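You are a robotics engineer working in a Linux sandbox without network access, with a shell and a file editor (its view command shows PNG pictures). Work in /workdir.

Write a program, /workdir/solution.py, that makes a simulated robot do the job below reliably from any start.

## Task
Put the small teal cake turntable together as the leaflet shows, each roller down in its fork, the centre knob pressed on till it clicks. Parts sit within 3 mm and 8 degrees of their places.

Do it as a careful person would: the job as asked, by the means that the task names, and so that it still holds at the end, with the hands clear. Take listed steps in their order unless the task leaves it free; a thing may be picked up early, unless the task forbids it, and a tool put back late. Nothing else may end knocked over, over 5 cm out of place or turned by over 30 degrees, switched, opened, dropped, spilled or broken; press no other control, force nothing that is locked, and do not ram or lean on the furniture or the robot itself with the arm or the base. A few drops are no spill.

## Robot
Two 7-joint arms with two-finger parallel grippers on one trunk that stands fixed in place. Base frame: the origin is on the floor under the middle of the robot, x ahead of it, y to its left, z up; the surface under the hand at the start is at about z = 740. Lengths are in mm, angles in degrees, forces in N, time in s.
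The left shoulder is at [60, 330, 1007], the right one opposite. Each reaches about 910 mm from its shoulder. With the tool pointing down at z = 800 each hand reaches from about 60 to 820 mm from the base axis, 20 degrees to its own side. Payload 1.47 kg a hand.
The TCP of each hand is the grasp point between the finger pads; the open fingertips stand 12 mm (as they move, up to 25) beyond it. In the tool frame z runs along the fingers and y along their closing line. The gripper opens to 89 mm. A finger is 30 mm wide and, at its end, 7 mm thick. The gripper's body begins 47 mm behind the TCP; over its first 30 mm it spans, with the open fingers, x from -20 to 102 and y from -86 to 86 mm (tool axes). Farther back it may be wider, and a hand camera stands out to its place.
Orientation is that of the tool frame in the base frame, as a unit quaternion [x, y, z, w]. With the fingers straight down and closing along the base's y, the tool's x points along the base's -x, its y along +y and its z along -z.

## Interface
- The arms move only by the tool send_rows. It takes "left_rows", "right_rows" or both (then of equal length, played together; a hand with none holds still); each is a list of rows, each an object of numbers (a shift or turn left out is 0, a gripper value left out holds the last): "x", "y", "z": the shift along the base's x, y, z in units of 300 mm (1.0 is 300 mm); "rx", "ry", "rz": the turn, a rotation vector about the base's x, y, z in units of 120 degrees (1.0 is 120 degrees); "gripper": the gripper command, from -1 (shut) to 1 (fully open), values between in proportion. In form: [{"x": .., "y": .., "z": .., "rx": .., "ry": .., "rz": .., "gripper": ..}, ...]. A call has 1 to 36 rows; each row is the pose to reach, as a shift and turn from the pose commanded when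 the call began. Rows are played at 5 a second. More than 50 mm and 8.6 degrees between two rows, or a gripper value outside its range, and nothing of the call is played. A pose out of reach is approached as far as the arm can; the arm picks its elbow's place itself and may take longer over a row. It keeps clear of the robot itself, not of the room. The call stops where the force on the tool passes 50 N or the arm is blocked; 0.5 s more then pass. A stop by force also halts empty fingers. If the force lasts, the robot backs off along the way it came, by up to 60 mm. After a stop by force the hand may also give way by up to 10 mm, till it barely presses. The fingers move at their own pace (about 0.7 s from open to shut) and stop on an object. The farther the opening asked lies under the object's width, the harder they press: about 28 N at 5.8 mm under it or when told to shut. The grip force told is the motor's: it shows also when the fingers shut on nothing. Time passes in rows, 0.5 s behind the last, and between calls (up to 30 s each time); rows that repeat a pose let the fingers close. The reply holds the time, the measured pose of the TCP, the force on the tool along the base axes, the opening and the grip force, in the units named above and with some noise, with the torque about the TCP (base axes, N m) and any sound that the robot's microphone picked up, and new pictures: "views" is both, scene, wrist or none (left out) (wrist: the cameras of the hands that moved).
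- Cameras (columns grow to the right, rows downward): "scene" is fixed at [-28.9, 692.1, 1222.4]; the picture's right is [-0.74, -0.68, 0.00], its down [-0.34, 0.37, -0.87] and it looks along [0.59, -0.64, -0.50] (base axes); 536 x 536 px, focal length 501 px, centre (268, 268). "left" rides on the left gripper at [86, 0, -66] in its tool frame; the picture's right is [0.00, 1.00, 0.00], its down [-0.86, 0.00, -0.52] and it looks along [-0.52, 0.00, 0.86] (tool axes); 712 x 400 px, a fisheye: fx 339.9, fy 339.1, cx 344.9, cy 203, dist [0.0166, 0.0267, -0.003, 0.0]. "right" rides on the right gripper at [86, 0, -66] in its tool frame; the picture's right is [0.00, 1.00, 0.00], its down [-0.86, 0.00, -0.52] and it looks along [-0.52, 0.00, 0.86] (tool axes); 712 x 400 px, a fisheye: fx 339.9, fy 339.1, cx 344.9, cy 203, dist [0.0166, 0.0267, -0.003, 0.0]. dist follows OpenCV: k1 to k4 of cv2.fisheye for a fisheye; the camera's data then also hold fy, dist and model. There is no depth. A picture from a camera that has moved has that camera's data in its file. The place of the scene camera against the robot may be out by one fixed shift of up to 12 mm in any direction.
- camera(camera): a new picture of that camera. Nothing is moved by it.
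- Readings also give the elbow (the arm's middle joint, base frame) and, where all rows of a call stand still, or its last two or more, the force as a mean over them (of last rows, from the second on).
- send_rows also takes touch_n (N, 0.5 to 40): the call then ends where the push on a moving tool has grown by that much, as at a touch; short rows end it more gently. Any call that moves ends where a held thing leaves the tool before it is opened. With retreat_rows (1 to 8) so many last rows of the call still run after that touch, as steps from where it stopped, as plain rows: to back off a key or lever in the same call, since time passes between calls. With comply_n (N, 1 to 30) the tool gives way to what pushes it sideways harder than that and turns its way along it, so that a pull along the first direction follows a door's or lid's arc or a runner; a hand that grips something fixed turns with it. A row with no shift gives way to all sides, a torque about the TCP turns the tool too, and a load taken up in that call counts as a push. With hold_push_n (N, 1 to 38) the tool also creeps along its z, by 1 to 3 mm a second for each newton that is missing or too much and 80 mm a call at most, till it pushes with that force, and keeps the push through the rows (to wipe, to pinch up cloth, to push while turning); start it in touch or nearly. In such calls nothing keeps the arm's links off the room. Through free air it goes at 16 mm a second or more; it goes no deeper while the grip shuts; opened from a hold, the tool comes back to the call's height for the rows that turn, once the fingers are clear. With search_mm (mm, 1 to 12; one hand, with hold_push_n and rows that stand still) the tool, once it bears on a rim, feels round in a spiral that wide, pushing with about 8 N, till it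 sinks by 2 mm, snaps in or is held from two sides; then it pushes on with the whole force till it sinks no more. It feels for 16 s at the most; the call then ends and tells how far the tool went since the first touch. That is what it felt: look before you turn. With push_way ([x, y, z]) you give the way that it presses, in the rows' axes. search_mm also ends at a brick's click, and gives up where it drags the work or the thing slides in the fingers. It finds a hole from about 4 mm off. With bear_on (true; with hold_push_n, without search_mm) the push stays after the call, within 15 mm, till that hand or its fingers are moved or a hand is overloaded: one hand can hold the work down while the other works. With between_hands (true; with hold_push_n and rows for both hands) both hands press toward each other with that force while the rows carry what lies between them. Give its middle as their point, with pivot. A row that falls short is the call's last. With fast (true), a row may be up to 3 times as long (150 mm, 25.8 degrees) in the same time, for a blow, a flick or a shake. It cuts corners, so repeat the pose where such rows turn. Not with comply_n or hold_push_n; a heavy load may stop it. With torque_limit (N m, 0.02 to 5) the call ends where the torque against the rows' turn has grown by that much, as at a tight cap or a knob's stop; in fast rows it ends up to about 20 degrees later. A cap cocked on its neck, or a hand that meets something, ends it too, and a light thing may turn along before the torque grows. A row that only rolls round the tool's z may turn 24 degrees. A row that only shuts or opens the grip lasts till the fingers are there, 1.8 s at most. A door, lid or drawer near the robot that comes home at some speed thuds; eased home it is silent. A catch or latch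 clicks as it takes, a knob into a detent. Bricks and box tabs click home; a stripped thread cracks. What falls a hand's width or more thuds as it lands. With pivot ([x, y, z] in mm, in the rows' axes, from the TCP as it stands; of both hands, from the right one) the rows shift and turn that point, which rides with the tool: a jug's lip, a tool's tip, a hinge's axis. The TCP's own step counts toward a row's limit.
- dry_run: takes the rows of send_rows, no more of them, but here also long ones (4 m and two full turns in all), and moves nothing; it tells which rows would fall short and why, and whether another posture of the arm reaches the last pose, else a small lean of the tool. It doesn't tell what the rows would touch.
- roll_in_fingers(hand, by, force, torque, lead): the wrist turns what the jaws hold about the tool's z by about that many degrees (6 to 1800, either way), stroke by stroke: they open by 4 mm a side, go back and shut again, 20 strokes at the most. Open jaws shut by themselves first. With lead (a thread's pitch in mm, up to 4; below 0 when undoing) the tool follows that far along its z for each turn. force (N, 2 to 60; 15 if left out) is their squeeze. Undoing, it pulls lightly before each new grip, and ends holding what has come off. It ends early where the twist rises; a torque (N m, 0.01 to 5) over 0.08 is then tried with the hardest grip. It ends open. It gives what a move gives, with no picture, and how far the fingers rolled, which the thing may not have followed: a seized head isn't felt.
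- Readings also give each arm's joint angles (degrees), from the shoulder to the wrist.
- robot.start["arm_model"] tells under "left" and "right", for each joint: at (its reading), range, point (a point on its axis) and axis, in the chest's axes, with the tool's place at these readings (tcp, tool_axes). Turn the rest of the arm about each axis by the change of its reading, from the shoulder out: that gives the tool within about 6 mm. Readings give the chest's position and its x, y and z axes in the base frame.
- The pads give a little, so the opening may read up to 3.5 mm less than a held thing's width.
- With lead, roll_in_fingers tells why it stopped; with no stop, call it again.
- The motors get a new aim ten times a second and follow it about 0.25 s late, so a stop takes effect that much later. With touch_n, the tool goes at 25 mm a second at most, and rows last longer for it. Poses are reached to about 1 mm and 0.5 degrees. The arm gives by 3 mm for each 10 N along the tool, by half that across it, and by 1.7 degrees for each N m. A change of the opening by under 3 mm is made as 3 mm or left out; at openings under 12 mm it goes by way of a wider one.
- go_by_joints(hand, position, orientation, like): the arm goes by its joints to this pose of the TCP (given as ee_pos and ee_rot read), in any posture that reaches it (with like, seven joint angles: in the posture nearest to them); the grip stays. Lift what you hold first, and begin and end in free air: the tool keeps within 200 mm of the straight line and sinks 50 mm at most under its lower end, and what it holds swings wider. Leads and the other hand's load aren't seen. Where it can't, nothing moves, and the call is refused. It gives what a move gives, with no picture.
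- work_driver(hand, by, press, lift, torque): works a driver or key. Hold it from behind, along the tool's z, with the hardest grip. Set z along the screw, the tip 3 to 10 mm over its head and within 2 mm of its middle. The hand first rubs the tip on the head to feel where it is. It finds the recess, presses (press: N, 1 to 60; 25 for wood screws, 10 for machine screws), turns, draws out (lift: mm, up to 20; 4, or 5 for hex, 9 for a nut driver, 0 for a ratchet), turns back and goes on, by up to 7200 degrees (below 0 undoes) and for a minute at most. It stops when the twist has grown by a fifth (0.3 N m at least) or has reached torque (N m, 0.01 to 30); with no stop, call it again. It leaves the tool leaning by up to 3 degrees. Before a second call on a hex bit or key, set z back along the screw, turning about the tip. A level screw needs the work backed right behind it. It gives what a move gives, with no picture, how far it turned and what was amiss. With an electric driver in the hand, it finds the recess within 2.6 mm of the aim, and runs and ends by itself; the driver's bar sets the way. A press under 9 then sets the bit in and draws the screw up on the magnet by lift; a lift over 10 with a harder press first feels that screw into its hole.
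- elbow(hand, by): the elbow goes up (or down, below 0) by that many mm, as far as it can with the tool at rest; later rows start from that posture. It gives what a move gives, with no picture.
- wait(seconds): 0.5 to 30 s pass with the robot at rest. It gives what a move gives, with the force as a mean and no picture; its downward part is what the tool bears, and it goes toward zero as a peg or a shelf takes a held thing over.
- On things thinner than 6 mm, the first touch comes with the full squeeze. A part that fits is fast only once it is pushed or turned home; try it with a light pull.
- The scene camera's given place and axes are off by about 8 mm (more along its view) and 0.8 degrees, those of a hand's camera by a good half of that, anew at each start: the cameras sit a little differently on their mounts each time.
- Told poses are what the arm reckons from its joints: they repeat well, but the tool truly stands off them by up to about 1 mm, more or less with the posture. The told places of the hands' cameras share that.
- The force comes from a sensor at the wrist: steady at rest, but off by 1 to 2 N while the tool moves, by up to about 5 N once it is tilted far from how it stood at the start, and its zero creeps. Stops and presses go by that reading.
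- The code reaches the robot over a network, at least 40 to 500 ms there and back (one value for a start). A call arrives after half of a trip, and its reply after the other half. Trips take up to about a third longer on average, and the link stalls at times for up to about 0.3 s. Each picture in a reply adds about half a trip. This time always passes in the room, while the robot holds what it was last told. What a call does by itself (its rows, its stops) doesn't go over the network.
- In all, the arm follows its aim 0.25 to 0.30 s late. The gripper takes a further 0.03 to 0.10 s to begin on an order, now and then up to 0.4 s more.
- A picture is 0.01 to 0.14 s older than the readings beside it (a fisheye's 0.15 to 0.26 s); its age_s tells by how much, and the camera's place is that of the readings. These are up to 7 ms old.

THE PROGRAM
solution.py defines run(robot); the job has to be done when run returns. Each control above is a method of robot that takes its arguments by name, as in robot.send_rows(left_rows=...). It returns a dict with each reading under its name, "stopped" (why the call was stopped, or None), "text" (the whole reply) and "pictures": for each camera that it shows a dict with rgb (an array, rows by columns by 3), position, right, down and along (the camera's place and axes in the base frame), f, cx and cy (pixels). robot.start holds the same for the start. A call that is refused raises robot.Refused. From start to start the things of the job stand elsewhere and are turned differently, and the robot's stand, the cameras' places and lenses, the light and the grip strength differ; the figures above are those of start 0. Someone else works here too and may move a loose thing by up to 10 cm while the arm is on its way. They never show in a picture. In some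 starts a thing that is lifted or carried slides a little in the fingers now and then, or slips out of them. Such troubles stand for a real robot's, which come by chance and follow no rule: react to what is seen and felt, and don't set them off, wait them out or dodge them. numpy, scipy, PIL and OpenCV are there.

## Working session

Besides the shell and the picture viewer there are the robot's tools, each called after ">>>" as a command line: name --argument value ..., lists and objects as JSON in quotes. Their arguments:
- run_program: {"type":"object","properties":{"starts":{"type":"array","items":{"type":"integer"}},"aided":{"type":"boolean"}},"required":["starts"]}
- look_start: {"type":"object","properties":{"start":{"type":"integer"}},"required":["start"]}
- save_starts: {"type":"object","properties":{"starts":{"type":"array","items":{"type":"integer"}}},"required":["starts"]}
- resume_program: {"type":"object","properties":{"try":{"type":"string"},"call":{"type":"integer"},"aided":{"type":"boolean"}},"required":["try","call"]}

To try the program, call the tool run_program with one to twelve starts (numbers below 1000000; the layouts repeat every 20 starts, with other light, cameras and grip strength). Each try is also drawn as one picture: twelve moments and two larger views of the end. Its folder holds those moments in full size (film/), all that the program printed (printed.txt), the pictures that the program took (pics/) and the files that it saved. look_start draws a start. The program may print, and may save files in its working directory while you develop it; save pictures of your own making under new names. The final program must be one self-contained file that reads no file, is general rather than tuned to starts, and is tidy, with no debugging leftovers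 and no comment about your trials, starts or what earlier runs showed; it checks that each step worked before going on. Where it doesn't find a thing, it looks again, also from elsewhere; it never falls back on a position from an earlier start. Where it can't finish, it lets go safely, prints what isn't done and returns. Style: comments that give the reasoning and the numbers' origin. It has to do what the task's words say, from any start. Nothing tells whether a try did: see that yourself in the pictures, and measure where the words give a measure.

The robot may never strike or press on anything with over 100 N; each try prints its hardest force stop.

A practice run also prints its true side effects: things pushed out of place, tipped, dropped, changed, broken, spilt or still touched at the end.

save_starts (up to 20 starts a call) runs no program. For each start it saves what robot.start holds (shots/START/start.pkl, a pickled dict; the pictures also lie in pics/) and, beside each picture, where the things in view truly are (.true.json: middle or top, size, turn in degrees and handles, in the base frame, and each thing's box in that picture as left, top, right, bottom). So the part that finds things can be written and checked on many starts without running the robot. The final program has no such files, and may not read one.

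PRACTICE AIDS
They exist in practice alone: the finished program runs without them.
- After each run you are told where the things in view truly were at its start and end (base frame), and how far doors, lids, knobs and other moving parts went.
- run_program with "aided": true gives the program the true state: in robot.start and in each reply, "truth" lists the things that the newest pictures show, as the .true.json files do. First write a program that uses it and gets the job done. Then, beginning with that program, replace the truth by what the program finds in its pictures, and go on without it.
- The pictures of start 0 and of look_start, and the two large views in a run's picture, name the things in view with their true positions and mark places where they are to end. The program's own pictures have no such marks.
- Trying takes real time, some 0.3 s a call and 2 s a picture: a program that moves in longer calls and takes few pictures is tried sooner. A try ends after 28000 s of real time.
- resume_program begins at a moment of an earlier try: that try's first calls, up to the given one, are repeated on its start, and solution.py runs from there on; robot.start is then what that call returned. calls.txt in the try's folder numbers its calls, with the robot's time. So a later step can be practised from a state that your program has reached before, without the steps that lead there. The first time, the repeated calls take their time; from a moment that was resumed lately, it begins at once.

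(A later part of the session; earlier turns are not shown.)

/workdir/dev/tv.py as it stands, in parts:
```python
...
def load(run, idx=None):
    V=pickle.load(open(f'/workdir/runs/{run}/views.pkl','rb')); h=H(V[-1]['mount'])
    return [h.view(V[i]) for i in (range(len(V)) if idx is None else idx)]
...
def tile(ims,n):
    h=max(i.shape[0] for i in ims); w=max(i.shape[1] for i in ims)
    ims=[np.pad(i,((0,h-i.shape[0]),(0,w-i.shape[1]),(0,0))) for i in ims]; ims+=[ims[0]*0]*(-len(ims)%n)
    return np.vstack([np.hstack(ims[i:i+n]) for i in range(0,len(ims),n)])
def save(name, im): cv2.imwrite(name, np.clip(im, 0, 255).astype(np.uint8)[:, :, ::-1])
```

>>> run_program --starts '[26,23,30,24,37,38]'

```text
start 26: the program ran to its end; ended at 550 s after 327 calls; force stops 0; side effects: none; picture: runs/026_start26/film.png
truly, at the start (base frame, mm): turntable foot middle [469.0, 118.0, 771.0], turned -84.0 degrees; bronze bush middle [489.0, 2.0, 749.0], turned 95.0 degrees; roller cage middle [440.0, -104.0, 749.0], turned -97.0 degrees; turntable roller middle [610.0, 454.0, 759.0], turned -105.0 degrees; turntable roller middle [596.0, 402.0, 759.0], turned -105.0 degrees; turntable roller middle [582.0, 350.0, 759.0], turned -105.0 degrees; turntable roller middle [659.0, 413.0, 759.0], turned -105.0 degrees; turntable roller middle [645.0, 361.0, 759.0], turned -105.0 degrees; small platter middle [418.0, 365.0, 749.0], turned -89.0 degrees; centre knob middle [340.0, 146.0, 747.0], turned -155.0 degrees; turntable leaflet middle [658.0, 23.0, 883.0], turned -87.0 degrees; cocoa tin middle [332.0, 630.0, 804.0], turned -90.0 degrees; choc spread jar middle [572.0, 680.0, 796.0], turned -90.0 degrees; roller holder middle [624.0, 395.0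, 746.0], turned -105.0 degrees; birthday candle middle [396.0, 778.0, 788.0], turned -90.0 degrees; cake pillar middle [448.0, 792.0, 798.0], turned -90.0 degrees
truly, at the end (base frame, mm): turntable foot middle [469.0, 117.0, 771.0], turned -84.0 degrees; roller cage middle [469.0, 116.0, 769.0], turned -74.0 degrees; turntable roller middle [428.0, 149.0, 771.0], turned -128.0 degrees; small platter middle [469.0, 118.0, 782.0], turned -39.0 degrees; centre knob middle [469.0, 117.0, 800.0], turned -135.0 degrees; cocoa tin middle [332.0, 630.0, 804.0], turned -90.0 degrees; roller holder middle [624.0, 395.0, 746.0], turned -105.0 degrees; finger grip middle [365.0, -480.0, 753.0], turned -90.0 degrees; nozzle ring middle [385.0, -360.0, 751.0], turned -90.0 degrees; star nozzle middle [495.0, -349.0, 774.0], turned -90.0 degrees; syringe stand middle [490.0, -480.0, 772.0], turned -90.0 degrees; silicone seal middle [495.0, -279.0, 784.0], turned -90.0 degrees; choc spread jar middle [572.0, 680.0, 796.0], turned -90.0 degrees; nozzle holder middle [495.0, -315.0, 762.0], turned -90.0 degrees; syringe leaflet middle [669.0, -480.0, 883.0], turned -90.0 degrees
The turntable is together.

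start 23: the program ran to its end; ended at 511 s after 332 calls; force stops 0; side effects: none; picture: runs/026_start23/film.png
truly, at the start (base frame, mm): turntable foot middle [470.0, 165.0, 771.0], turned -86.0 degrees; bronze bush middle [338.0, 193.0, 749.0], turned 83.0 degrees; roller cage middle [445.0, -39.0, 749.0], turned 164.0 degrees; turntable roller middle [603.0, 469.0, 759.0], turned -87.0 degrees; turntable roller middle [606.0, 415.0, 759.0], turned -87.0 degrees; turntable roller middle [610.0, 361.0, 759.0], turned -87.0 degrees; turntable roller middle [663.0, 445.0, 759.0], turned -87.0 degrees; turntable roller middle [666.0, 391.0, 759.0], turned -87.0 degrees; small platter middle [465.0, 468.0, 749.0], turned -86.0 degrees; centre knob middle [362.0, 337.0, 747.0], turned -147.0 degrees; cocoa tin middle [332.0, 680.0, 804.0], turned -90.0 degrees; turntable leaflet middle [668.0, 112.0, 883.0], turned -90.0 degrees; roller holder middle [635.0, 417.0, 746.0], turned -87.0 degrees; choc spread jar middle [572.0, 730.0, 796.0], turned -90.0 degrees; silicone seal middle [495.0, -229.0, 784.0], turned -90.0 degrees; birthday candle middle [396.0, 828.0, 788.0], turned -90.0 degrees
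truly, at the end (base frame, mm): turntable foot middle [471.0, 165.0, 771.0], turned -86.0 degrees; roller cage middle [470.0, 164.0, 769.0], turned -176.0 degrees; turntable roller middle [451.0, 213.0, 771.0], turned -158.0 degrees; small platter middle [470.0, 164.0, 782.0], turned 140.0 degrees; centre knob middle [471.0, 165.0, 800.0], turned -167.0 degrees; roller holder middle [635.0, 417.0, 746.0], turned -87.0 degrees; finger grip middle [365.0, -430.0, 753.0], turned -90.0 degrees; cocoa tin middle [332.0, 680.0, 804.0], turned -90.0 degrees; nozzle ring middle [385.0, -310.0, 751.0], turned -90.0 degrees; syringe stand middle [490.0, -430.0, 772.0], turned -90.0 degrees; star nozzle middle [495.0, -299.0, 774.0], turned -90.0 degrees; silicone seal middle [495.0, -229.0, 784.0], turned -90.0 degrees; nozzle holder middle [495.0, -265.0, 762.0], turned -90.0 degrees; turntable leaflet middle [668.0, 112.0, 883.0], turned -90.0 degrees; syringe leaflet middle [669.0, -430.0, 883.0], turned -90.0 degrees; choc spread jar middle [572.0, 730.0, 796.0], turned -90.0 degrees
The turntable is together.

start 30: the program ran to its end; ended at 4291 s after 3018 calls; force stops 0; side effects: none; picture: runs/026_start30/film.png
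truly, at the start (base frame, mm): turntable foot middle [459.0, 54.0, 771.0], turned -4.0 degrees; bronze bush middle [587.0, 38.0, 749.0], turned -40.0 degrees; roller cage middle [482.0, -143.0, 749.0], turned 117.0 degrees; turntable roller middle [658.0, 448.0, 759.0], turned -98.0 degrees; turntable roller middle [651.0, 395.0, 759.0], turned -98.0 degrees; turntable roller middle [644.0, 341.0, 759.0], turned -98.0 degrees; turntable roller middle [712.0, 414.0, 759.0], turned -98.0 degrees; turntable roller middle [705.0, 360.0, 759.0], turned -98.0 degrees; small platter middle [475.0, 381.0, 749.0], turned 68.0 degrees; centre knob middle [475.0, 208.0, 747.0], turned 111.0 degrees; turntable leaflet middle [719.0, 75.0, 883.0], turned -90.0 degrees; silicone seal middle [545.0, -279.0, 784.0], turned -90.0 degrees; nozzle holder middle [545.0, -315.0, 762.0], turned -90.0 degrees; star nozzle middle [545.0, -349.0, 774.0], turned -90.0 degrees; nozzle ring middle [435.0, -360.0, 751.0], turned -90.0 degrees; cocoa tin middle [382.0, 630.0, 804.0], turned -90.0 degrees
truly, at the end (base frame, mm): turntable foot middle [475.0, 105.0, 771.0], turned -6.0 degrees; bronze bush middle [474.0, 104.0, 770.0], turned -44.0 degrees; roller cage middle [475.0, 106.0, 769.0], turned 92.0 degrees; turntable roller middle [506.0, 63.0, 771.0], turned -142.0 degrees; turntable roller middle [446.0, 61.0, 771.0], turned -32.0 degrees; turntable roller middle [425.0, 119.0, 771.0], turned -106.0 degrees; small platter middle [515.0, 140.0, 783.0], turned -23.0 degrees; centre knob middle [470.0, 224.0, 747.0], turned 104.0 degrees; cocoa tin middle [382.0, 630.0, 804.0], turned -90.0 degrees; finger grip middle [415.0, -480.0, 753.0], turned -90.0 degrees; nozzle ring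 middle [435.0, -360.0, 751.0], turned -90.0 degrees; roller holder middle [680.0, 392.0, 746.0], turned -98.0 degrees; star nozzle middle [545.0, -349.0, 774.0], turned -90.0 degrees; syringe stand middle [540.0, -480.0, 772.0], turned -90.0 degrees; silicone seal middle [545.0, -279.0, 784.0], turned -90.0 degrees; choc spread jar middle [622.0, 680.0, 796.0], turned -90.0 degrees
Looking again: the pictures of the foot do not agree
Trying again: the knob is nowhere to be seen
Trying again: the knob is nowhere to be seen
Trying again: the knob is no longer there
Trying again: the knob is nowhere to be seen
Trying again: the knob is nowhere to be seen
Trying again: the knob is no longer there
Trying again: the knob is nowhere to be seen
Trying again: the knob is nowhere to be seen
Trying again: the knob is no longer there
Trying again: the turntable has been moved
Trying again: the knob is nowhere to be seen
Trying again: the knob is nowhere to be seen
Trying again: the knob is nowhere to be seen
Trying again: the knob is nowhere to be seen
Trying again: the knob is nowhere to be seen
Trying again: the knob is nowhere to be seen
Trying again: the knob is nowhere to be seen
Trying again: the knob is nowhere to be seen
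Trying again: the knob is nowhere to be seen
Trying again: the knob is nowhere to be seen
Trying again: the knob is nowhere to be seen
Trying again: the knob is nowhere to be seen
Trying again: the knob is nowhere to be seen
Trying again: the knob is nowhere to be seen
Trying again: the knob is nowhere to be seen
Trying again: the knob is nowhere to be seen
Trying again: the knob is nowhere to be seen
Trying again: the knob is nowhere to be seen
Trying again: the knob is nowhere to be seen
Trying again: the knob is nowhere to be seen
Trying again: the knob is nowhere to be seen
Trying again: the knob is nowhere to be seen
Trying again: the knob is nowhere to be seen
Trying again: the knob is nowhere to be seen
Trying again: the knob is nowhere to be seen
Trying again: the knob is nowhere to be seen
Not fitted: knob (it has been tried often enough).

start 24: the program ran to its end; ended at 513 s after 303 calls; force stops 0; side effects: none; picture: runs/026_start24/film.png
truly, at the start (base frame, mm): turntable foot middle [491.0, 112.0, 771.0], turned -86.0 degrees; bronze bush middle [608.0, 5.0, 749.0], turned 25.0 degrees; roller cage middle [481.0, -134.0, 749.0], turned -26.0 degrees; turntable roller middle [664.0, 396.0, 759.0], turned -95.0 degrees; turntable roller middle [660.0, 342.0, 759.0], turned -95.0 degrees; turntable roller middle [655.0, 288.0, 759.0], turned -95.0 degrees; turntable roller middle [720.0, 364.0, 759.0], turned -95.0 degrees; turntable roller middle [715.0, 310.0, 759.0], turned -95.0 degrees; small platter middle [512.0, 344.0, 749.0], turned -92.0 degrees; centre knob middle [374.0, 13.0, 747.0], turned -161.0 degrees; cocoa tin middle [382.0, 580.0, 804.0], turned -90.0 degrees; turntable leaflet middle [719.0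, 25.0, 883.0], turned -90.0 degrees; silicone seal middle [545.0, -329.0, 784.0], turned -90.0 degrees; choc spread jar middle [622.0, 630.0, 796.0], turned -90.0 degrees; nozzle holder middle [545.0, -365.0, 762.0], turned -90.0 degrees; roller holder middle [689.0, 340.0, 746.0], turned -95.0 degrees
truly, at the end (base frame, mm): turntable foot middle [491.0, 112.0, 771.0], turned -86.0 degrees; roller cage middle [493.0, 111.0, 769.0], turned -12.0 degrees; turntable roller middle [457.0, 150.0, 771.0], turned -138.0 degrees; small platter middle [491.0, 112.0, 782.0], turned 140.0 degrees; centre knob middle [491.0, 112.0, 800.0], turned -141.0 degrees; cocoa tin middle [382.0, 580.0, 804.0], turned -90.0 degrees; nozzle ring middle [435.0, -410.0, 751.0], turned -90.0 degrees; finger grip middle [415.0, -530.0, 753.0], turned -90.0 degrees; choc spread jar middle [622.0, 630.0, 796.0], turned -90.0 degrees; roller holder middle [689.0, 340.0, 746.0], turned -95.0 degrees; star nozzle middle [545.0, -399.0, 774.0], turned -90.0 degrees; silicone seal middle [545.0, -329.0, 784.0], turned -90.0 degrees; birthday candle middle [446.0, 728.0, 788.0], turned -90.0 degrees; nozzle holder middle [545.0, -365.0, 762.0], turned -90.0 degrees; syringe stand middle [540.0, -530.0, 772.0], turned -90.0 degrees; cake pillar middle [498.0, 742.0, 798.0], turned -90.0 degrees
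The turntable is together.

start 37: the program ran to its end; ended at 519 s after 323 calls; force stops 0; side effects: none; picture: runs/026_start37/film.png
truly, at the start (base frame, mm): turntable foot middle [492.0, 98.0, 771.0], turned -85.0 degrees; bronze bush middle [416.0, -142.0, 749.0], turned -99.0 degrees; roller cage middle [542.0, -119.0, 749.0], turned -25.0 degrees; turntable roller middle [667.0, 390.0, 759.0], turned -91.0 degrees; turntable roller middle [666.0, 336.0, 759.0], turned -91.0 degrees; turntable roller middle [665.0, 282.0, 759.0], turned -91.0 degrees; turntable roller middle [724.0, 362.0, 759.0], turned -91.0 degrees; turntable roller middle [724.0, 308.0, 759.0], turned -91.0 degrees; small platter middle [518.0, 326.0, 749.0], turned -89.0 degrees; centre knob middle [373.0, 163.0, 747.0], turned -90.0 degrees; turntable leaflet middle [719.0, 25.0, 883.0], turned -90.0 degrees; cocoa tin middle [382.0, 580.0, 804.0], turned -90.0 degrees; silicone seal middle [545.0, -329.0, 784.0], turned -90.0 degrees
truly, at the end (base frame, mm): turntable foot middle [492.0, 97.0, 771.0], turned -85.0 degrees; roller cage middle [494.0, 97.0, 769.0], turned -12.0 degrees; turntable roller middle [459.0, 135.0, 771.0], turned -139.0 degrees; small platter middle [492.0, 97.0, 782.0], turned 140.0 degrees; centre knob middle [492.0, 97.0, 800.0], turned -110.0 degrees; cocoa tin middle [382.0, 580.0, 804.0], turned -90.0 degrees; nozzle ring middle [435.0, -410.0, 751.0], turned -90.0 degrees; finger grip middle [415.0, -530.0, 753.0], turned -90.0 degrees; choc spread jar middle [622.0, 630.0, 796.0], turned -90.0 degrees; star nozzle middle [545.0, -399.0, 774.0], turned -90.0 degrees; roller holder middle [695.0, 336.0, 746.0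], turned -91.0 degrees; silicone seal middle [545.0, -329.0, 784.0], turned -90.0 degrees; nozzle holder middle [545.0, -365.0, 762.0], turned -90.0 degrees; syringe stand middle [540.0, -530.0, 772.0], turned -90.0 degrees
The turntable is together.

start 38: the program ran to its end; ended at 1868 s after 1190 calls; force stops 0; side effects: none; picture: runs/026_start38/film.png
truly, at the start (base frame, mm): turntable foot middle [511.0, 158.0, 771.0], turned -91.0 degrees; bronze bush middle [386.0, 262.0, 749.0], turned 130.0 degrees; roller cage middle [484.0, -66.0, 749.0], turned -84.0 degrees; turntable roller middle [661.0, 437.0, 759.0], turned -90.0 degrees; turntable roller middle [661.0, 383.0, 759.0], turned -90.0 degrees; turntable roller middle [660.0, 329.0, 759.0], turned -90.0 degrees; turntable roller middle [719.0, 410.0, 759.0], turned -90.0 degrees; turntable roller middle [719.0, 356.0, 759.0], turned -90.0 degrees; small platter middle [499.0, 415.0, 749.0], turned 164.0 degrees; centre knob middle [543.0, 267.0, 747.0], turned -179.0 degrees; turntable leaflet middle [706.0, 17.0, 883.0], turned -88.0 degrees; cocoa tin middle [382.0, 630.0, 804.0], turned -90.0 degrees; silicone seal middle [545.0, -279.0, 784.0], turned -90.0 degrees; roller holder middle [690.0, 384.0, 746.0], turned -90.0 degrees; choc spread jar middle [622.0, 680.0, 796.0], turned -90.0 degrees; nozzle holder middle [545.0, -315.0, 762.0], turned -90.0 degrees
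truly, at the end (base frame, mm): turntable foot middle [511.0, 158.0, 771.0], turned -91.0 degrees; roller cage middle [512.0, 157.0, 769.0], turned -62.0 degrees; turntable roller middle [562.0, 168.0, 771.0], turned -81.0 degrees; small platter middle [511.0, 159.0, 782.0], turned -40.0 degrees; centre knob middle [543.0, 267.0, 747.0], turned -179.0 degrees; cocoa tin middle [382.0, 630.0, 804.0], turned -90.0 degrees; finger grip middle [415.0, -480.0, 753.0], turned -90.0 degrees; nozzle ring middle [435.0, -360.0, 751.0], turned -90.0 degrees; roller holder middle [689.0, 384.0, 746.0], turned -90.0 degrees; star nozzle middle [545.0, -349.0, 774.0], turned -90.0 degrees; syringe stand middle [540.0, -480.0, 772.0], turned -90.0 degrees; silicone seal middle [545.0, -279.0, 784.0], turned -90.0 degrees; choc spread jar middle [622.0, 680.0, 796.0], turned -90.0 degrees; nozzle holder middle [545.0, -315.0, 762.0], turned -90.0 degrees; cake pillar middle [498.0, 792.0, 798.0], turned -90.0 degrees; syringe leaflet middle [719.0, -480.0, 883.0], turned -90.0 degrees
Trying again: the arm fell short
Trying again: the arm fell short
Trying again: the arm fell short
Trying again: the arm fell short
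Trying again: the arm fell short
Trying again: the arm fell short
Trying again: the arm fell short
Trying again: the arm fell short
Trying again: the arm fell short
Trying again: the arm fell short
Trying again: the arm fell short
Trying again: the arm fell short
Trying again: the arm fell short
Trying again: the arm fell short
Trying again: the arm fell short
Trying again: the arm fell short
Trying again: the arm fell short
Trying again: the arm fell short
Trying again: the arm fell short
Trying again: the arm fell short
Trying again: the arm fell short
Trying again: the arm fell short
Trying again: the arm fell short
Trying again: the arm fell short
Trying again: the arm fell short
Trying again: the arm fell short
Trying again: the arm fell short
Trying again: the arm fell short
Trying again: the arm fell short
Trying again: the arm fell short
Trying again: the arm fell short
Trying again: the arm fell short
Trying again: the arm fell short
Trying again: the arm fell short
Trying again: the arm fell short
Trying again: the arm fell short
Trying again: the arm fell short
Not fitted: knob (it has been tried often enough).
```

```bash
cd /workdir; L=runs/026_start38/log.txt; n=$(grep -n '## knob' $L | head -1 | cut -d: -f1); sed -n "$((n-3)),$((n+62))p" $L | cut -c1-230
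```

```text
##   on_spindle platter [0.6 0.1 0.4] 0.2 0.9
##   follow platter [-0.  0. -0.] 0.0 0.9
##   on_spindle knob [0. 0. 0.] 0.0 0.0
## knob  459
462.6 l n9  at [543.8 259.3 837. ] yaw 95 lean -0 f [ 0.1  0.4 -0.5] w 88.9 j [31, 46, -40, 82, -148, -63, 80] 
    view 60
466.9 l n10  at [537.4 262.5 837.2] yaw 45 lean 0 f [ 0.   0.6 -0.5] w 88.9 j [26, 42, -30, 84, -157, -60, 36] 
    view 61
470.9 l n7  at [504.7 254.2 905.4] yaw 45 lean 0 f [ 0.1  0.6 -0.6] w 88.9 j [32, 32, -34, 89, -161, -64, 40] 
    view 62
475.3 l n10  at [546.3 238.6 905.1] yaw 95 lean 0 f [ 0.1  0.4 -0.5] w 88.9 j [34, 45, -45, 74, -149, -73, 85] 
    view 63
479.6 l n9  at [406.9 231.7 904.8] yaw 95 lean 0 f [ 0.1  0.6 -0.5] w 88.9 j [58, 17, -50, 113, -164, -57, 95] 
    view 64
483.9 l n10  at [364.4 246.5 905.7] yaw 45 lean -0 f [-0.1  0.4 -0.5] w 88.9 j [57, 5, -44, 123, -176, -53, 56] 
    view 65
488.9 l n12  at [502.8 100.3 905.7] yaw 25 lean 0 f [-0.1  0.6 -0.3] w 88.9 j [45, 42, -32, 72, -158, -72, 38] 
    view 66
493.2 l n10  at [537.2  70.9 905. ] yaw 75 lean 0 f [-0.1  0.6 -0.4] w 88.9 j [43, 58, -43, 48, -144, -84, 87] 
    view 67
499.3 l n19  at [617.6 302.9 905.5] yaw 85 lean -0 f [ 0.2  0.1 -0.9] w 88.9 j [11, 69, -49, 27, -135, -92, 76] left hand out of reach, approached as far as the arm can: row 16 (row 16: joint 6 at its end (1 is at the shoulder); s
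## Trying again: the arm fell short
503.2 l n15  at [513.8 131.6 898.6] yaw 95 lean 0 f [-0.1  0.5 -0.7] w 88.9 j [52, 48, -54, 76, -142, -74, 93] 
    view 68
507.6 l n10  at [534.4 143.6 898.4] yaw 145 lean 0 f [-0.1  0.4 -0.4] w 88.9 j [51, 56, -64, 71, -131, -80, 137] 
    view 69
##   follow platter [ 0.1  0.1 -0.1] 0.0 0.9
##   on_spindle knob [-0.1  0.1  3.7] 0.0 0.0
## knob  509
510.8 l n7  at [571.3 104.1 902.5] yaw 139 lean -0 f [ 0.2  0.4 -1.1] w 88.9 j [33, 71, -61, 26, -124, -95, 149] left hand out of reach, approached as far as the arm can: row 4 (row 4: joint 6 at its end (1 is at the shoulder); sh
## Trying again: the arm fell short
515.9 l n21  at [483.9 161.6 898.7] yaw -5 lean -0 f [ 0.   0.4 -0.3] w 88.9 j [42, 33, -32, 88, -161, -64, 2] 
    view 70
519.7 l n7  at [437.1 166.  876.3] yaw -5 lean 24 f [ 0.1  0.4 -0.6] w 88.9 j [93, 12, -69, 126, -174, -28, 17] 
    view 71
##   follow platter [-0.  -0.3  0.1] 0.0 0.9
##   on_spindle knob [ 0.1 -0.  10. ] 0.0 0.0
## knob  521
523.6 l n7  at [497.7 126.8 905.3] yaw -5 lean 0 f [-0.2  0.4 -0.3] w 88.9 j [51, 42, -46, 80, -150, -71, -2] 
    view 72
527.2 l n6  at [435.5 132.6 869.7] yaw -5 lean 24 f [-0.1  0.4 -0.7] w 88.9 j [94, 19, -68, 123, -164, -29, 12] 
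    view 73
531.1 l n7  at [359.8 128.6 906. ] yaw -15 lean 0 f [ 0.2  0.3 -0.6] w 88.9 j [84, 21, -62, 114, -158, -58, -3] 
    view 74
535.5 l n10  at [367.5  84.2 905.2] yaw 35 lean 0 f [-0.2  0.3 -0.3] w 88.9 j [89, 34, -71, 107, -145, -65, 40] 
    view 75
540.6 l n13  at [490.  278.5 905.4] yaw 15 lean -0 f [ 0.1  0.7 -0.6] w 88.9 j [46, 37, -59, 96, -146, -67, -7] 
    view 76
544.3 l n7  at [427.1 282.  869.3] yaw 5 lean 24 f [ 0.   0.  -0.7] w 88.9 j [110, 13, -107, 136, -160, -25, -7] 
    view 77
548.5 l n8  at [534.8 266.  836.6] yaw 15 lean 0 f [-0.1  0.4 -0.5] w 88.9 j [39, 50, -54, 87, -138, -65, -8] 
    view 78
552.1 l n6  at [500.4 256.6 826. ] yaw 15 lean 24 f [ 0.   0.3 -1.1] w 88.9 j [67, 29, -65, 122, -142, -26, -6] 
    view 79
556.6 l n10  at [349.2 280.3 905.3] yaw 5 lean -0 f [-0.2  0.2 -0.8] w 88.9 j [95, 18, -98, 129, -158, -55, -11] 
    view 80
561.0 l n10  at [371.9 240.7 905.5] yaw 55 lean 0 f [-0.3  0.5 -0.6] w 88.9 j [88, 37, -95, 126, -138, -65, 26] 
    view 81
566.3 l n16  at [503.5  -9.1 905.2] yaw -20 lean 0 f [ 0.3  0.5 -0.7] w 88.9 j [46, 70, -56, 26, -129, -94, 4] left hand out of reach, approached as far as the arm can: row 14 (row 14: joint 6 at its end (1 is at the shoulder); sh
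## Trying again: the arm fell short
569.1 l n10  at [488.8 142.7 898.8] yaw 35 lean 0 f [-0.1  0.1 -0.7] w 88.9 j [60, 46, -63, 87, -137, -73, 26] 
    view 82
573.5 l n10  at [509.6 131.3 898.4] yaw 85 lean -0 f [ 0.   0.5 -0.8] w 88.9 j [59, 56, -71, 79, -127, -81, 73] 
    view 83
##   follow platter [ 0.1  0.3 -0. ] 0.0 0.9
##   on_spindle knob [0. 0. 0.] 0.0 0.0
```

```bash
cd /workdir; L=runs/026_start30/log.txt; grep -n '##' $L | grep -v -e 'empty_forks' | head -40 | cut -c1-200;  n=$(grep -n '## knob' $L | head -1 | cut -d: -f1); sed -n "$((n-12)),$((n+30))p" $L | cut -c1-200
```

```text
24:## Looking again: the pictures of the foot do not agree
49:## calibrated [-2.52  1.35  7.44  0.52  0.03 -0.3 ] [476.0 104.5 761.1 tilt 0 to 0 yaw -0] leaflet [650.0 286.0 740.8 tilt 0 to 0 yaw 0] wall 121 {'foot': 1, 'bush': 1, 'cage': 1, 'roller': 0, 'pla
54:##   follow foot [ 0.2 -0.1 -0. ] 0.0 1.0
55:##   on_spindle bush [0. 0. 0.] 0.0 0.0
56:## bush  84
61:##   found bush [589.0 38.4 750.3 tilt 0 to -4 yaw -0]
62:##   grip room 33 yaw 30 lean 0 [ 0.   0.  18.5]
66:##   pick bush [-0.1  0.1 -0. ] 0.0 0.96
73:##   has_slid bush [ 0.2 -0.   0.4] 0.1 0.92
74:##   has_slid bush [-0.2 -0.2  0.8] 4.4 0.95
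75:##   follow foot [-0.1  0.1  0. ] 0.0 0.9
77:##   lowered [ 0.6  0.2 29.9] [ 0.5  0.9 -0.9]
81:##   pressed insert 22.0 [-0.4  0.7 -3.1] lift False False
90:##   follow foot [-0.1 -0.   0. ] 0.0 1.0
91:##   on_spindle bush [-0.3  0.  -0. ] 0.0 0.63
92:##   on_spindle cage [1.4 1.4 1. ] 0.1 0.06
93:## cage  130
98:##   found cage [484.2 -144.4 749.8 tilt 0 to -15 yaw 45]
99:##   grip room 13 yaw 55 lean 0 [ 0.   0.  22.2]
103:##   pick cage [-0.   0.1  0.2] 0.0 0.84
110:##   has_slid cage [ 0.1 -0.4  0.5] 0.3 0.88
111:##   has_slid cage [ 0.1 -0.4  0.5] 0.3 0.87
112:##   follow foot [ 0.2 -0.   0. ] 0.0 0.64
114:##   lowered [-0.3  0.2 16.2] [-0.5  0.1 -0.2]
118:##   pressed insert 22.0 [ 0.3  0.3 10.9] lift False False
126:##   follow foot [-0.2  0.2  0. ] 0.0 0.7
127:##   on_spindle cage [ 0.  -0.3 12.7] 0.8 0.91
128:## cage stuck 175
136:##   pressed press_home 37.0 [ -2.3   1.7 -12.7] lift -0.0 False
143:##   follow foot [ 0.2 -0.1 -0. ] 0.0 0.58
144:##   on_spindle cage [ 0.  -0.2 -0.2] 0.2 0.89
150:## roller  200
167:##   found roller [644.9 342.2 759.8 tilt 90 to -9 yaw -9]
168:##   grip room 21 yaw 81 lean 0 [ 0.   0.  29.4]
172:##   pick roller [-0.1  0.   0. ] 0.0 0.84
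179:##   follow foot [-0.2  0.   0. ] 0.0 0.5
181:##   lowered [-0.4 -0.   3.1] [-0.2 -0.1 -0.3]
189:##   follow foot [0.1 0.  0. ] 0.0 0.57
190:##   on_spindle cage [-0.1 -0.3  0.2] 0.2 0.85
196:## roller  270
491.4 l n1  at [476.  105.  815.4] yaw 50 lean -35 f [-0.1  0.2  0.1] w 43.5 j [141, -43, -119, 116, -5, 55, -108] 
492.6 l n3  at [476.4 105.1 848. ] yaw 50 lean -35 f [ 0.   0.3 -0.3] w 43.5 j [138, -40, -115, 115, -4, 58, -107] 
496.1 l n14  at [369.9 300.  969.9] yaw 50 lean -35 f [ 0.   0.1 -0.1] w 43.5 j [68, -34, -69, 129, -2, 84, -121] 
497.7 l n0 joints at [419.8 400.1 970.4] yaw 15 lean -10 f [-0.1  0.  -0.1] w 43.5 j [42, -18, -49, 127, -12, 76, -165] 
501.6 l n16  at [450.9  92.8 897.8] yaw 25 lean 0 f [0.1 0.2 0. ] w 43.5 j [56, 2, -25, 126, 1, 51, -125] 
503.1 l n1  at [450.8  92.9 897.8] yaw 25 lean 0 f [ 0.2  0.1 -0.1] w 88.3 j [56, 2, -25, 126, 2, 51, -125] 
    view 76
507.0 l n10  at [469.   77.7 898.1] yaw 75 lean 0 f [ 0.3  0.1 -0.1] w 88.3 j [56, 7, -25, 121, 4, 52, -76] 
    view 77
##   on_spindle platter [ 0.5 -0.3  0.1] 0.2 0.9
##   follow platter [ 0. -0. -0.] 0.0 0.91
##   on_spindle knob [0. 0. 0.] 0.0 0.0
## knob  508
510.9 l n9  at [475.1 200.3 837.8] yaw 85 lean 0 f [ 0.3  0.2 -0.1] w 88.3 j [48, 6, -30, 134, 4, 41, -81] 
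    view 78
514.8 l n10  at [470.1 203.4 838. ] yaw 35 lean -0 f [ 0.1  0.2 -0.2] w 88.3 j [43, 4, -26, 136, 3, 40, -130] 
    view 79
518.4 l n8  at [381.5 163.6 905.8] yaw 25 lean 0 f [-0.1  0.  -0.1] w 88.3 j [47, -17, -19, 144, -7, 52, -122] 
    view 80
522.4 l n10  at [416.4 134.5 906.1] yaw 75 lean -0 f [ 0.1  0.1 -0.2] w 88.3 j [42, -8, -13, 136, -2, 52, -75] 
    view 81
526.2 l n9  at [565.2 132.5 905.2] yaw 85 lean -0 f [ 0.2  0.1 -0.3] w 88.3 j [35, 18, -16, 106, 6, 58, -78] 
    view 82
530.1 l n10  at [526.5 155.2 905.9] yaw 35 lean 0 f [ 0.1  0.1 -0.1] w 88.3 j [30, 9, -10, 117, 2, 54, -126] 
    view 83
534.6 l n12  at [399. 312. 906.] yaw 55 lean 0 f [ 0.4  0.4 -0.2] w 88.3 j [24, -22, -20, 148, -10, 53, -114] 
    view 84
538.5 l n10  at [444.  304.2 905.9] yaw 105 lean -0 f [-0.1  0.4 -0.2] w 88.3 j [18, -12, -14, 140, -4, 52, -68] 
    view 85
542.3 l n9  at [583.7 304.3 905.6] yaw 105 lean -0 f [ 0.   0.3 -0.2] w 88.3 j [16, 14, -15, 110, 4, 56, -76] 
    view 86
546.2 l n10  at [538.9 312.5 906.5] yaw 55 lean 0 f [ 0.2  0.3 -0.2] w 88.3 j [12, 6, -10, 121, 1, 54, -124] 
    view 87
551.9 l n18  at [399.2 -28.2 905.7] yaw 55 lean -0 f [ 0.1  0.5 -0.2] w 88.3 j [35, 8, 12, 118, -2, 54, -77] 
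    view 88
555.8 l n10  at [376.9  12.2 906.1] yaw 5 lean 0 f [ 0.1  0.2 -0.2] w 88.3 j [31, 0, 14, 127, 0, 52, -130] 
    view 89
559.6 l n9  at [518.6   2.5 905.8] yaw 15 lean -0 f [ 0.2  0.1 -0.1] w 88.3 j [31, 21, 6, 100, -2, 59, -128] 
    view 90
563.5 l n10  at [547.3 -33.1 905.6] yaw 65 lean 0 f [ 0.1  0.4 -0.1] w 88.3 j [37, 30, -1, 87, 0, 64, -78] 
    view 91
570.0 l n22  at [635.7 372.3 906.4] yaw 55 lean 0 f [0.3 0.1 0.3] w 88.3 j [8, 24, -15, 96, 7, 61, -134] 
571.2 l n3  at [659.1 372.  906. ] yaw 55 lean 0 f [ 0.1  0.3 -0.2] w 88.3 j [7, 29, -14, 89, 8, 63, -134] 
```

View /workdir/runs/026_start30/film.png

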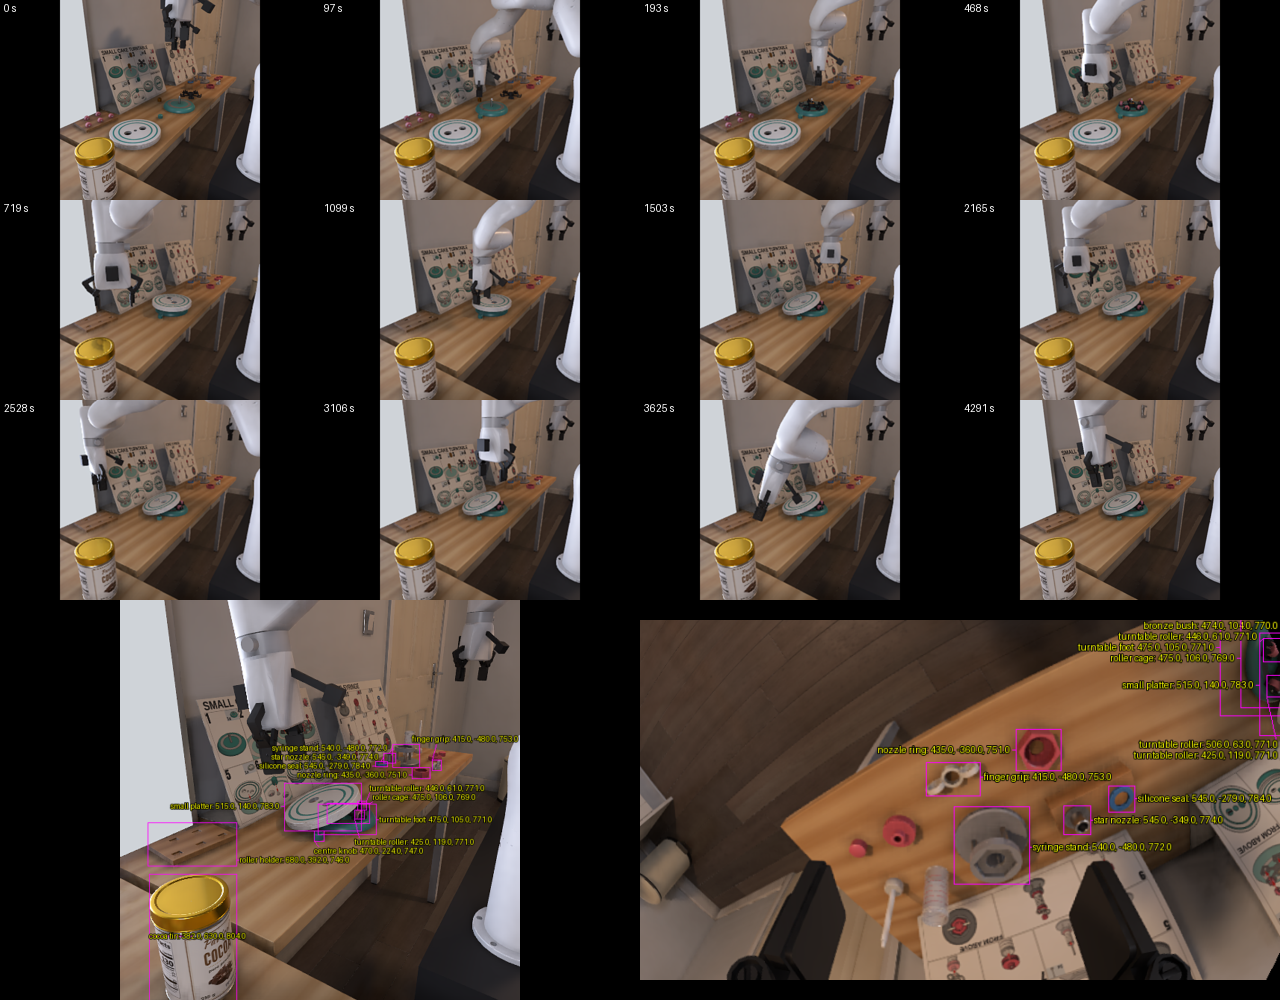

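```bash
cd /workdir/dev; cat > t26.py <<'E'
from tv import *
ims=[]
for run,idx in (('026_start38',[60,61,78,79]),('026_start30',[78,79,84,85])):
    for v in load(run,idx): ims.append(np.clip(255*(v.rgb/255)**0.8,0,255).astype(np.uint8))
save('a.png',tile(ims,2))
E
python3 t26.py; cd ..; L=runs/026_start38/log.txt; grep -n ' j \[' $L | awk -F'j \\[' '{split($2,a,","); if (a[6]<0 && !s) {print NR; s=1; print $0}}' | cut -c1-200; n=$(grep -n ' j \[[^]]*, -[0-9]*, -*[0-9]*\]' $L | head -1 | cut -d: -f1); sed -n "$((n-14)),$((n+16))p" $L | cut -c1-200
```

```text
137
292:438.6 l n22  at [509.7 209.4 857.7] yaw 89 lean -35 f [ 0.   0.5 -3.2] w 34.1 j [-37, 46, 48, 94, -176, -52, 88] 
412.5 l n14  at [485.3 384.6 890.7] yaw 65 lean -0 f [-0.1  0.1 -0.3] w 88.9 j [40, -3, -47, 132, -2, 50, -120] 
    view 54
416.8 l n10  at [514.2 384.8 891.2] yaw 115 lean 0 f [-0.1  0.4 -0.5] w 88.9 j [39, 5, -46, 126, 4, 51, -75] 
    view 55
##   found platter [499.8 415.4 758.3 tilt 0 to -58 yaw 74]
##   grip room 48 yaw 254 lean -35 [-13.7   0.   19.8]
419.9 l n1  at [514.1 384.7 891.2] yaw 115 lean 0 f [ 0.   0.2 -0.5] w 44.0 j [39, 5, -46, 126, 4, 51, -75] 
425.2 l n22  at [499.3 415.3 810.2] yaw 255 lean -35 f [ 0.3  0.4 -0.7] w 44.0 j [35, 12, -36, 138, -54, 34, 121] 
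    view 56
##   pick platter [-0.1  0.   0.1] 0.0 0.92
427.8 l n1  at [499.4 415.3 803.9] yaw 254 lean -35 f [ 0.1  0.4 -0.3] w 44.0 j [35, 13, -36, 139, -55, 32, 122] 
429.9 l n6 {'touch_n': 6} at [499.8 415.2 782.4] yaw 254 lean -35 f [ 0.   0.3 -0.3] w 44.0 j [34, 18, -36, 138, -55, 29, 124] 
431.9 l n1  at [499.8 414.4 783.8] yaw 254 lean -35 f [-0.6  0.5  2.4] w 34.1 j [34, 17, -36, 138, -55, 29, 124] 
433.1 l n2  at [499.7 415.  807.2] yaw 254 lean -35 f [-0.1  0.1 -3.2] w 34.1 j [35, 13, -36, 138, -54, 33, 121] 
438.6 l n22  at [509.7 209.4 857.7] yaw 89 lean -35 f [ 0.   0.5 -3.2] w 34.1 j [-37, 46, 48, 94, -176, -52, 88] 
440.8 l n7  at [512.  159.6 856.4] yaw 50 lean -35 f [-0.1  0.  -2.6] w 34.1 j [-5, 61, 28, 57, -173, -82, 61] 
    view 57
##   has_slid platter [0.2 0.7 0.6] 0.3 0.95
##   has_slid platter [0.2 0.7 0.7] 0.3 0.93
446.9 l n18 {'touch_n': 6} at [512.  159.2 816.2] yaw 50 lean -35 f [ 0.1  0.5 -1.3] w 34.1 j [2, 62, 8, 59, -158, -80, 50] 
##   lowered [ 0.1 -0.5 -0.5] [ 0.1  0.5 -1.3]
448.0 l n1  at [512.1 159.1 815.3] yaw 50 lean -35 f [-0.1  0.8 -0.1] w 43.6 j [2, 62, 8, 59, -158, -80, 50] 
449.4 l n3  at [511.8 159.4 847.7] yaw 50 lean -35 f [ 0.   0.6 -0.2] w 43.6 j [3, 59, 8, 59, -157, -83, 51] 
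451.8 l n8  at [488.9 143.2 898.1] yaw 35 lean 0 f [ 0.1  0.6 -0.3] w 43.6 j [35, 34, -19, 84, -169, -64, 50] 
453.8 l n1  at [489.1 143.2 898.1] yaw 35 lean 0 f [ 0.   0.7 -0.4] w 88.9 j [35, 34, -18, 84, -169, -64, 50] 
    view 58
458.2 l n10  at [508.8 131.8 897.8] yaw 85 lean 0 f [ 0.3  0.4 -0.6] w 88.9 j [46, 43, -39, 76, -153, -70, 90] 
    view 59
##   on_spindle platter [0.6 0.1 0.4] 0.2 0.9
##   follow platter [-0.  0. -0.] 0.0 0.9
##   on_spindle knob [0. 0. 0.] 0.0 0.0
```

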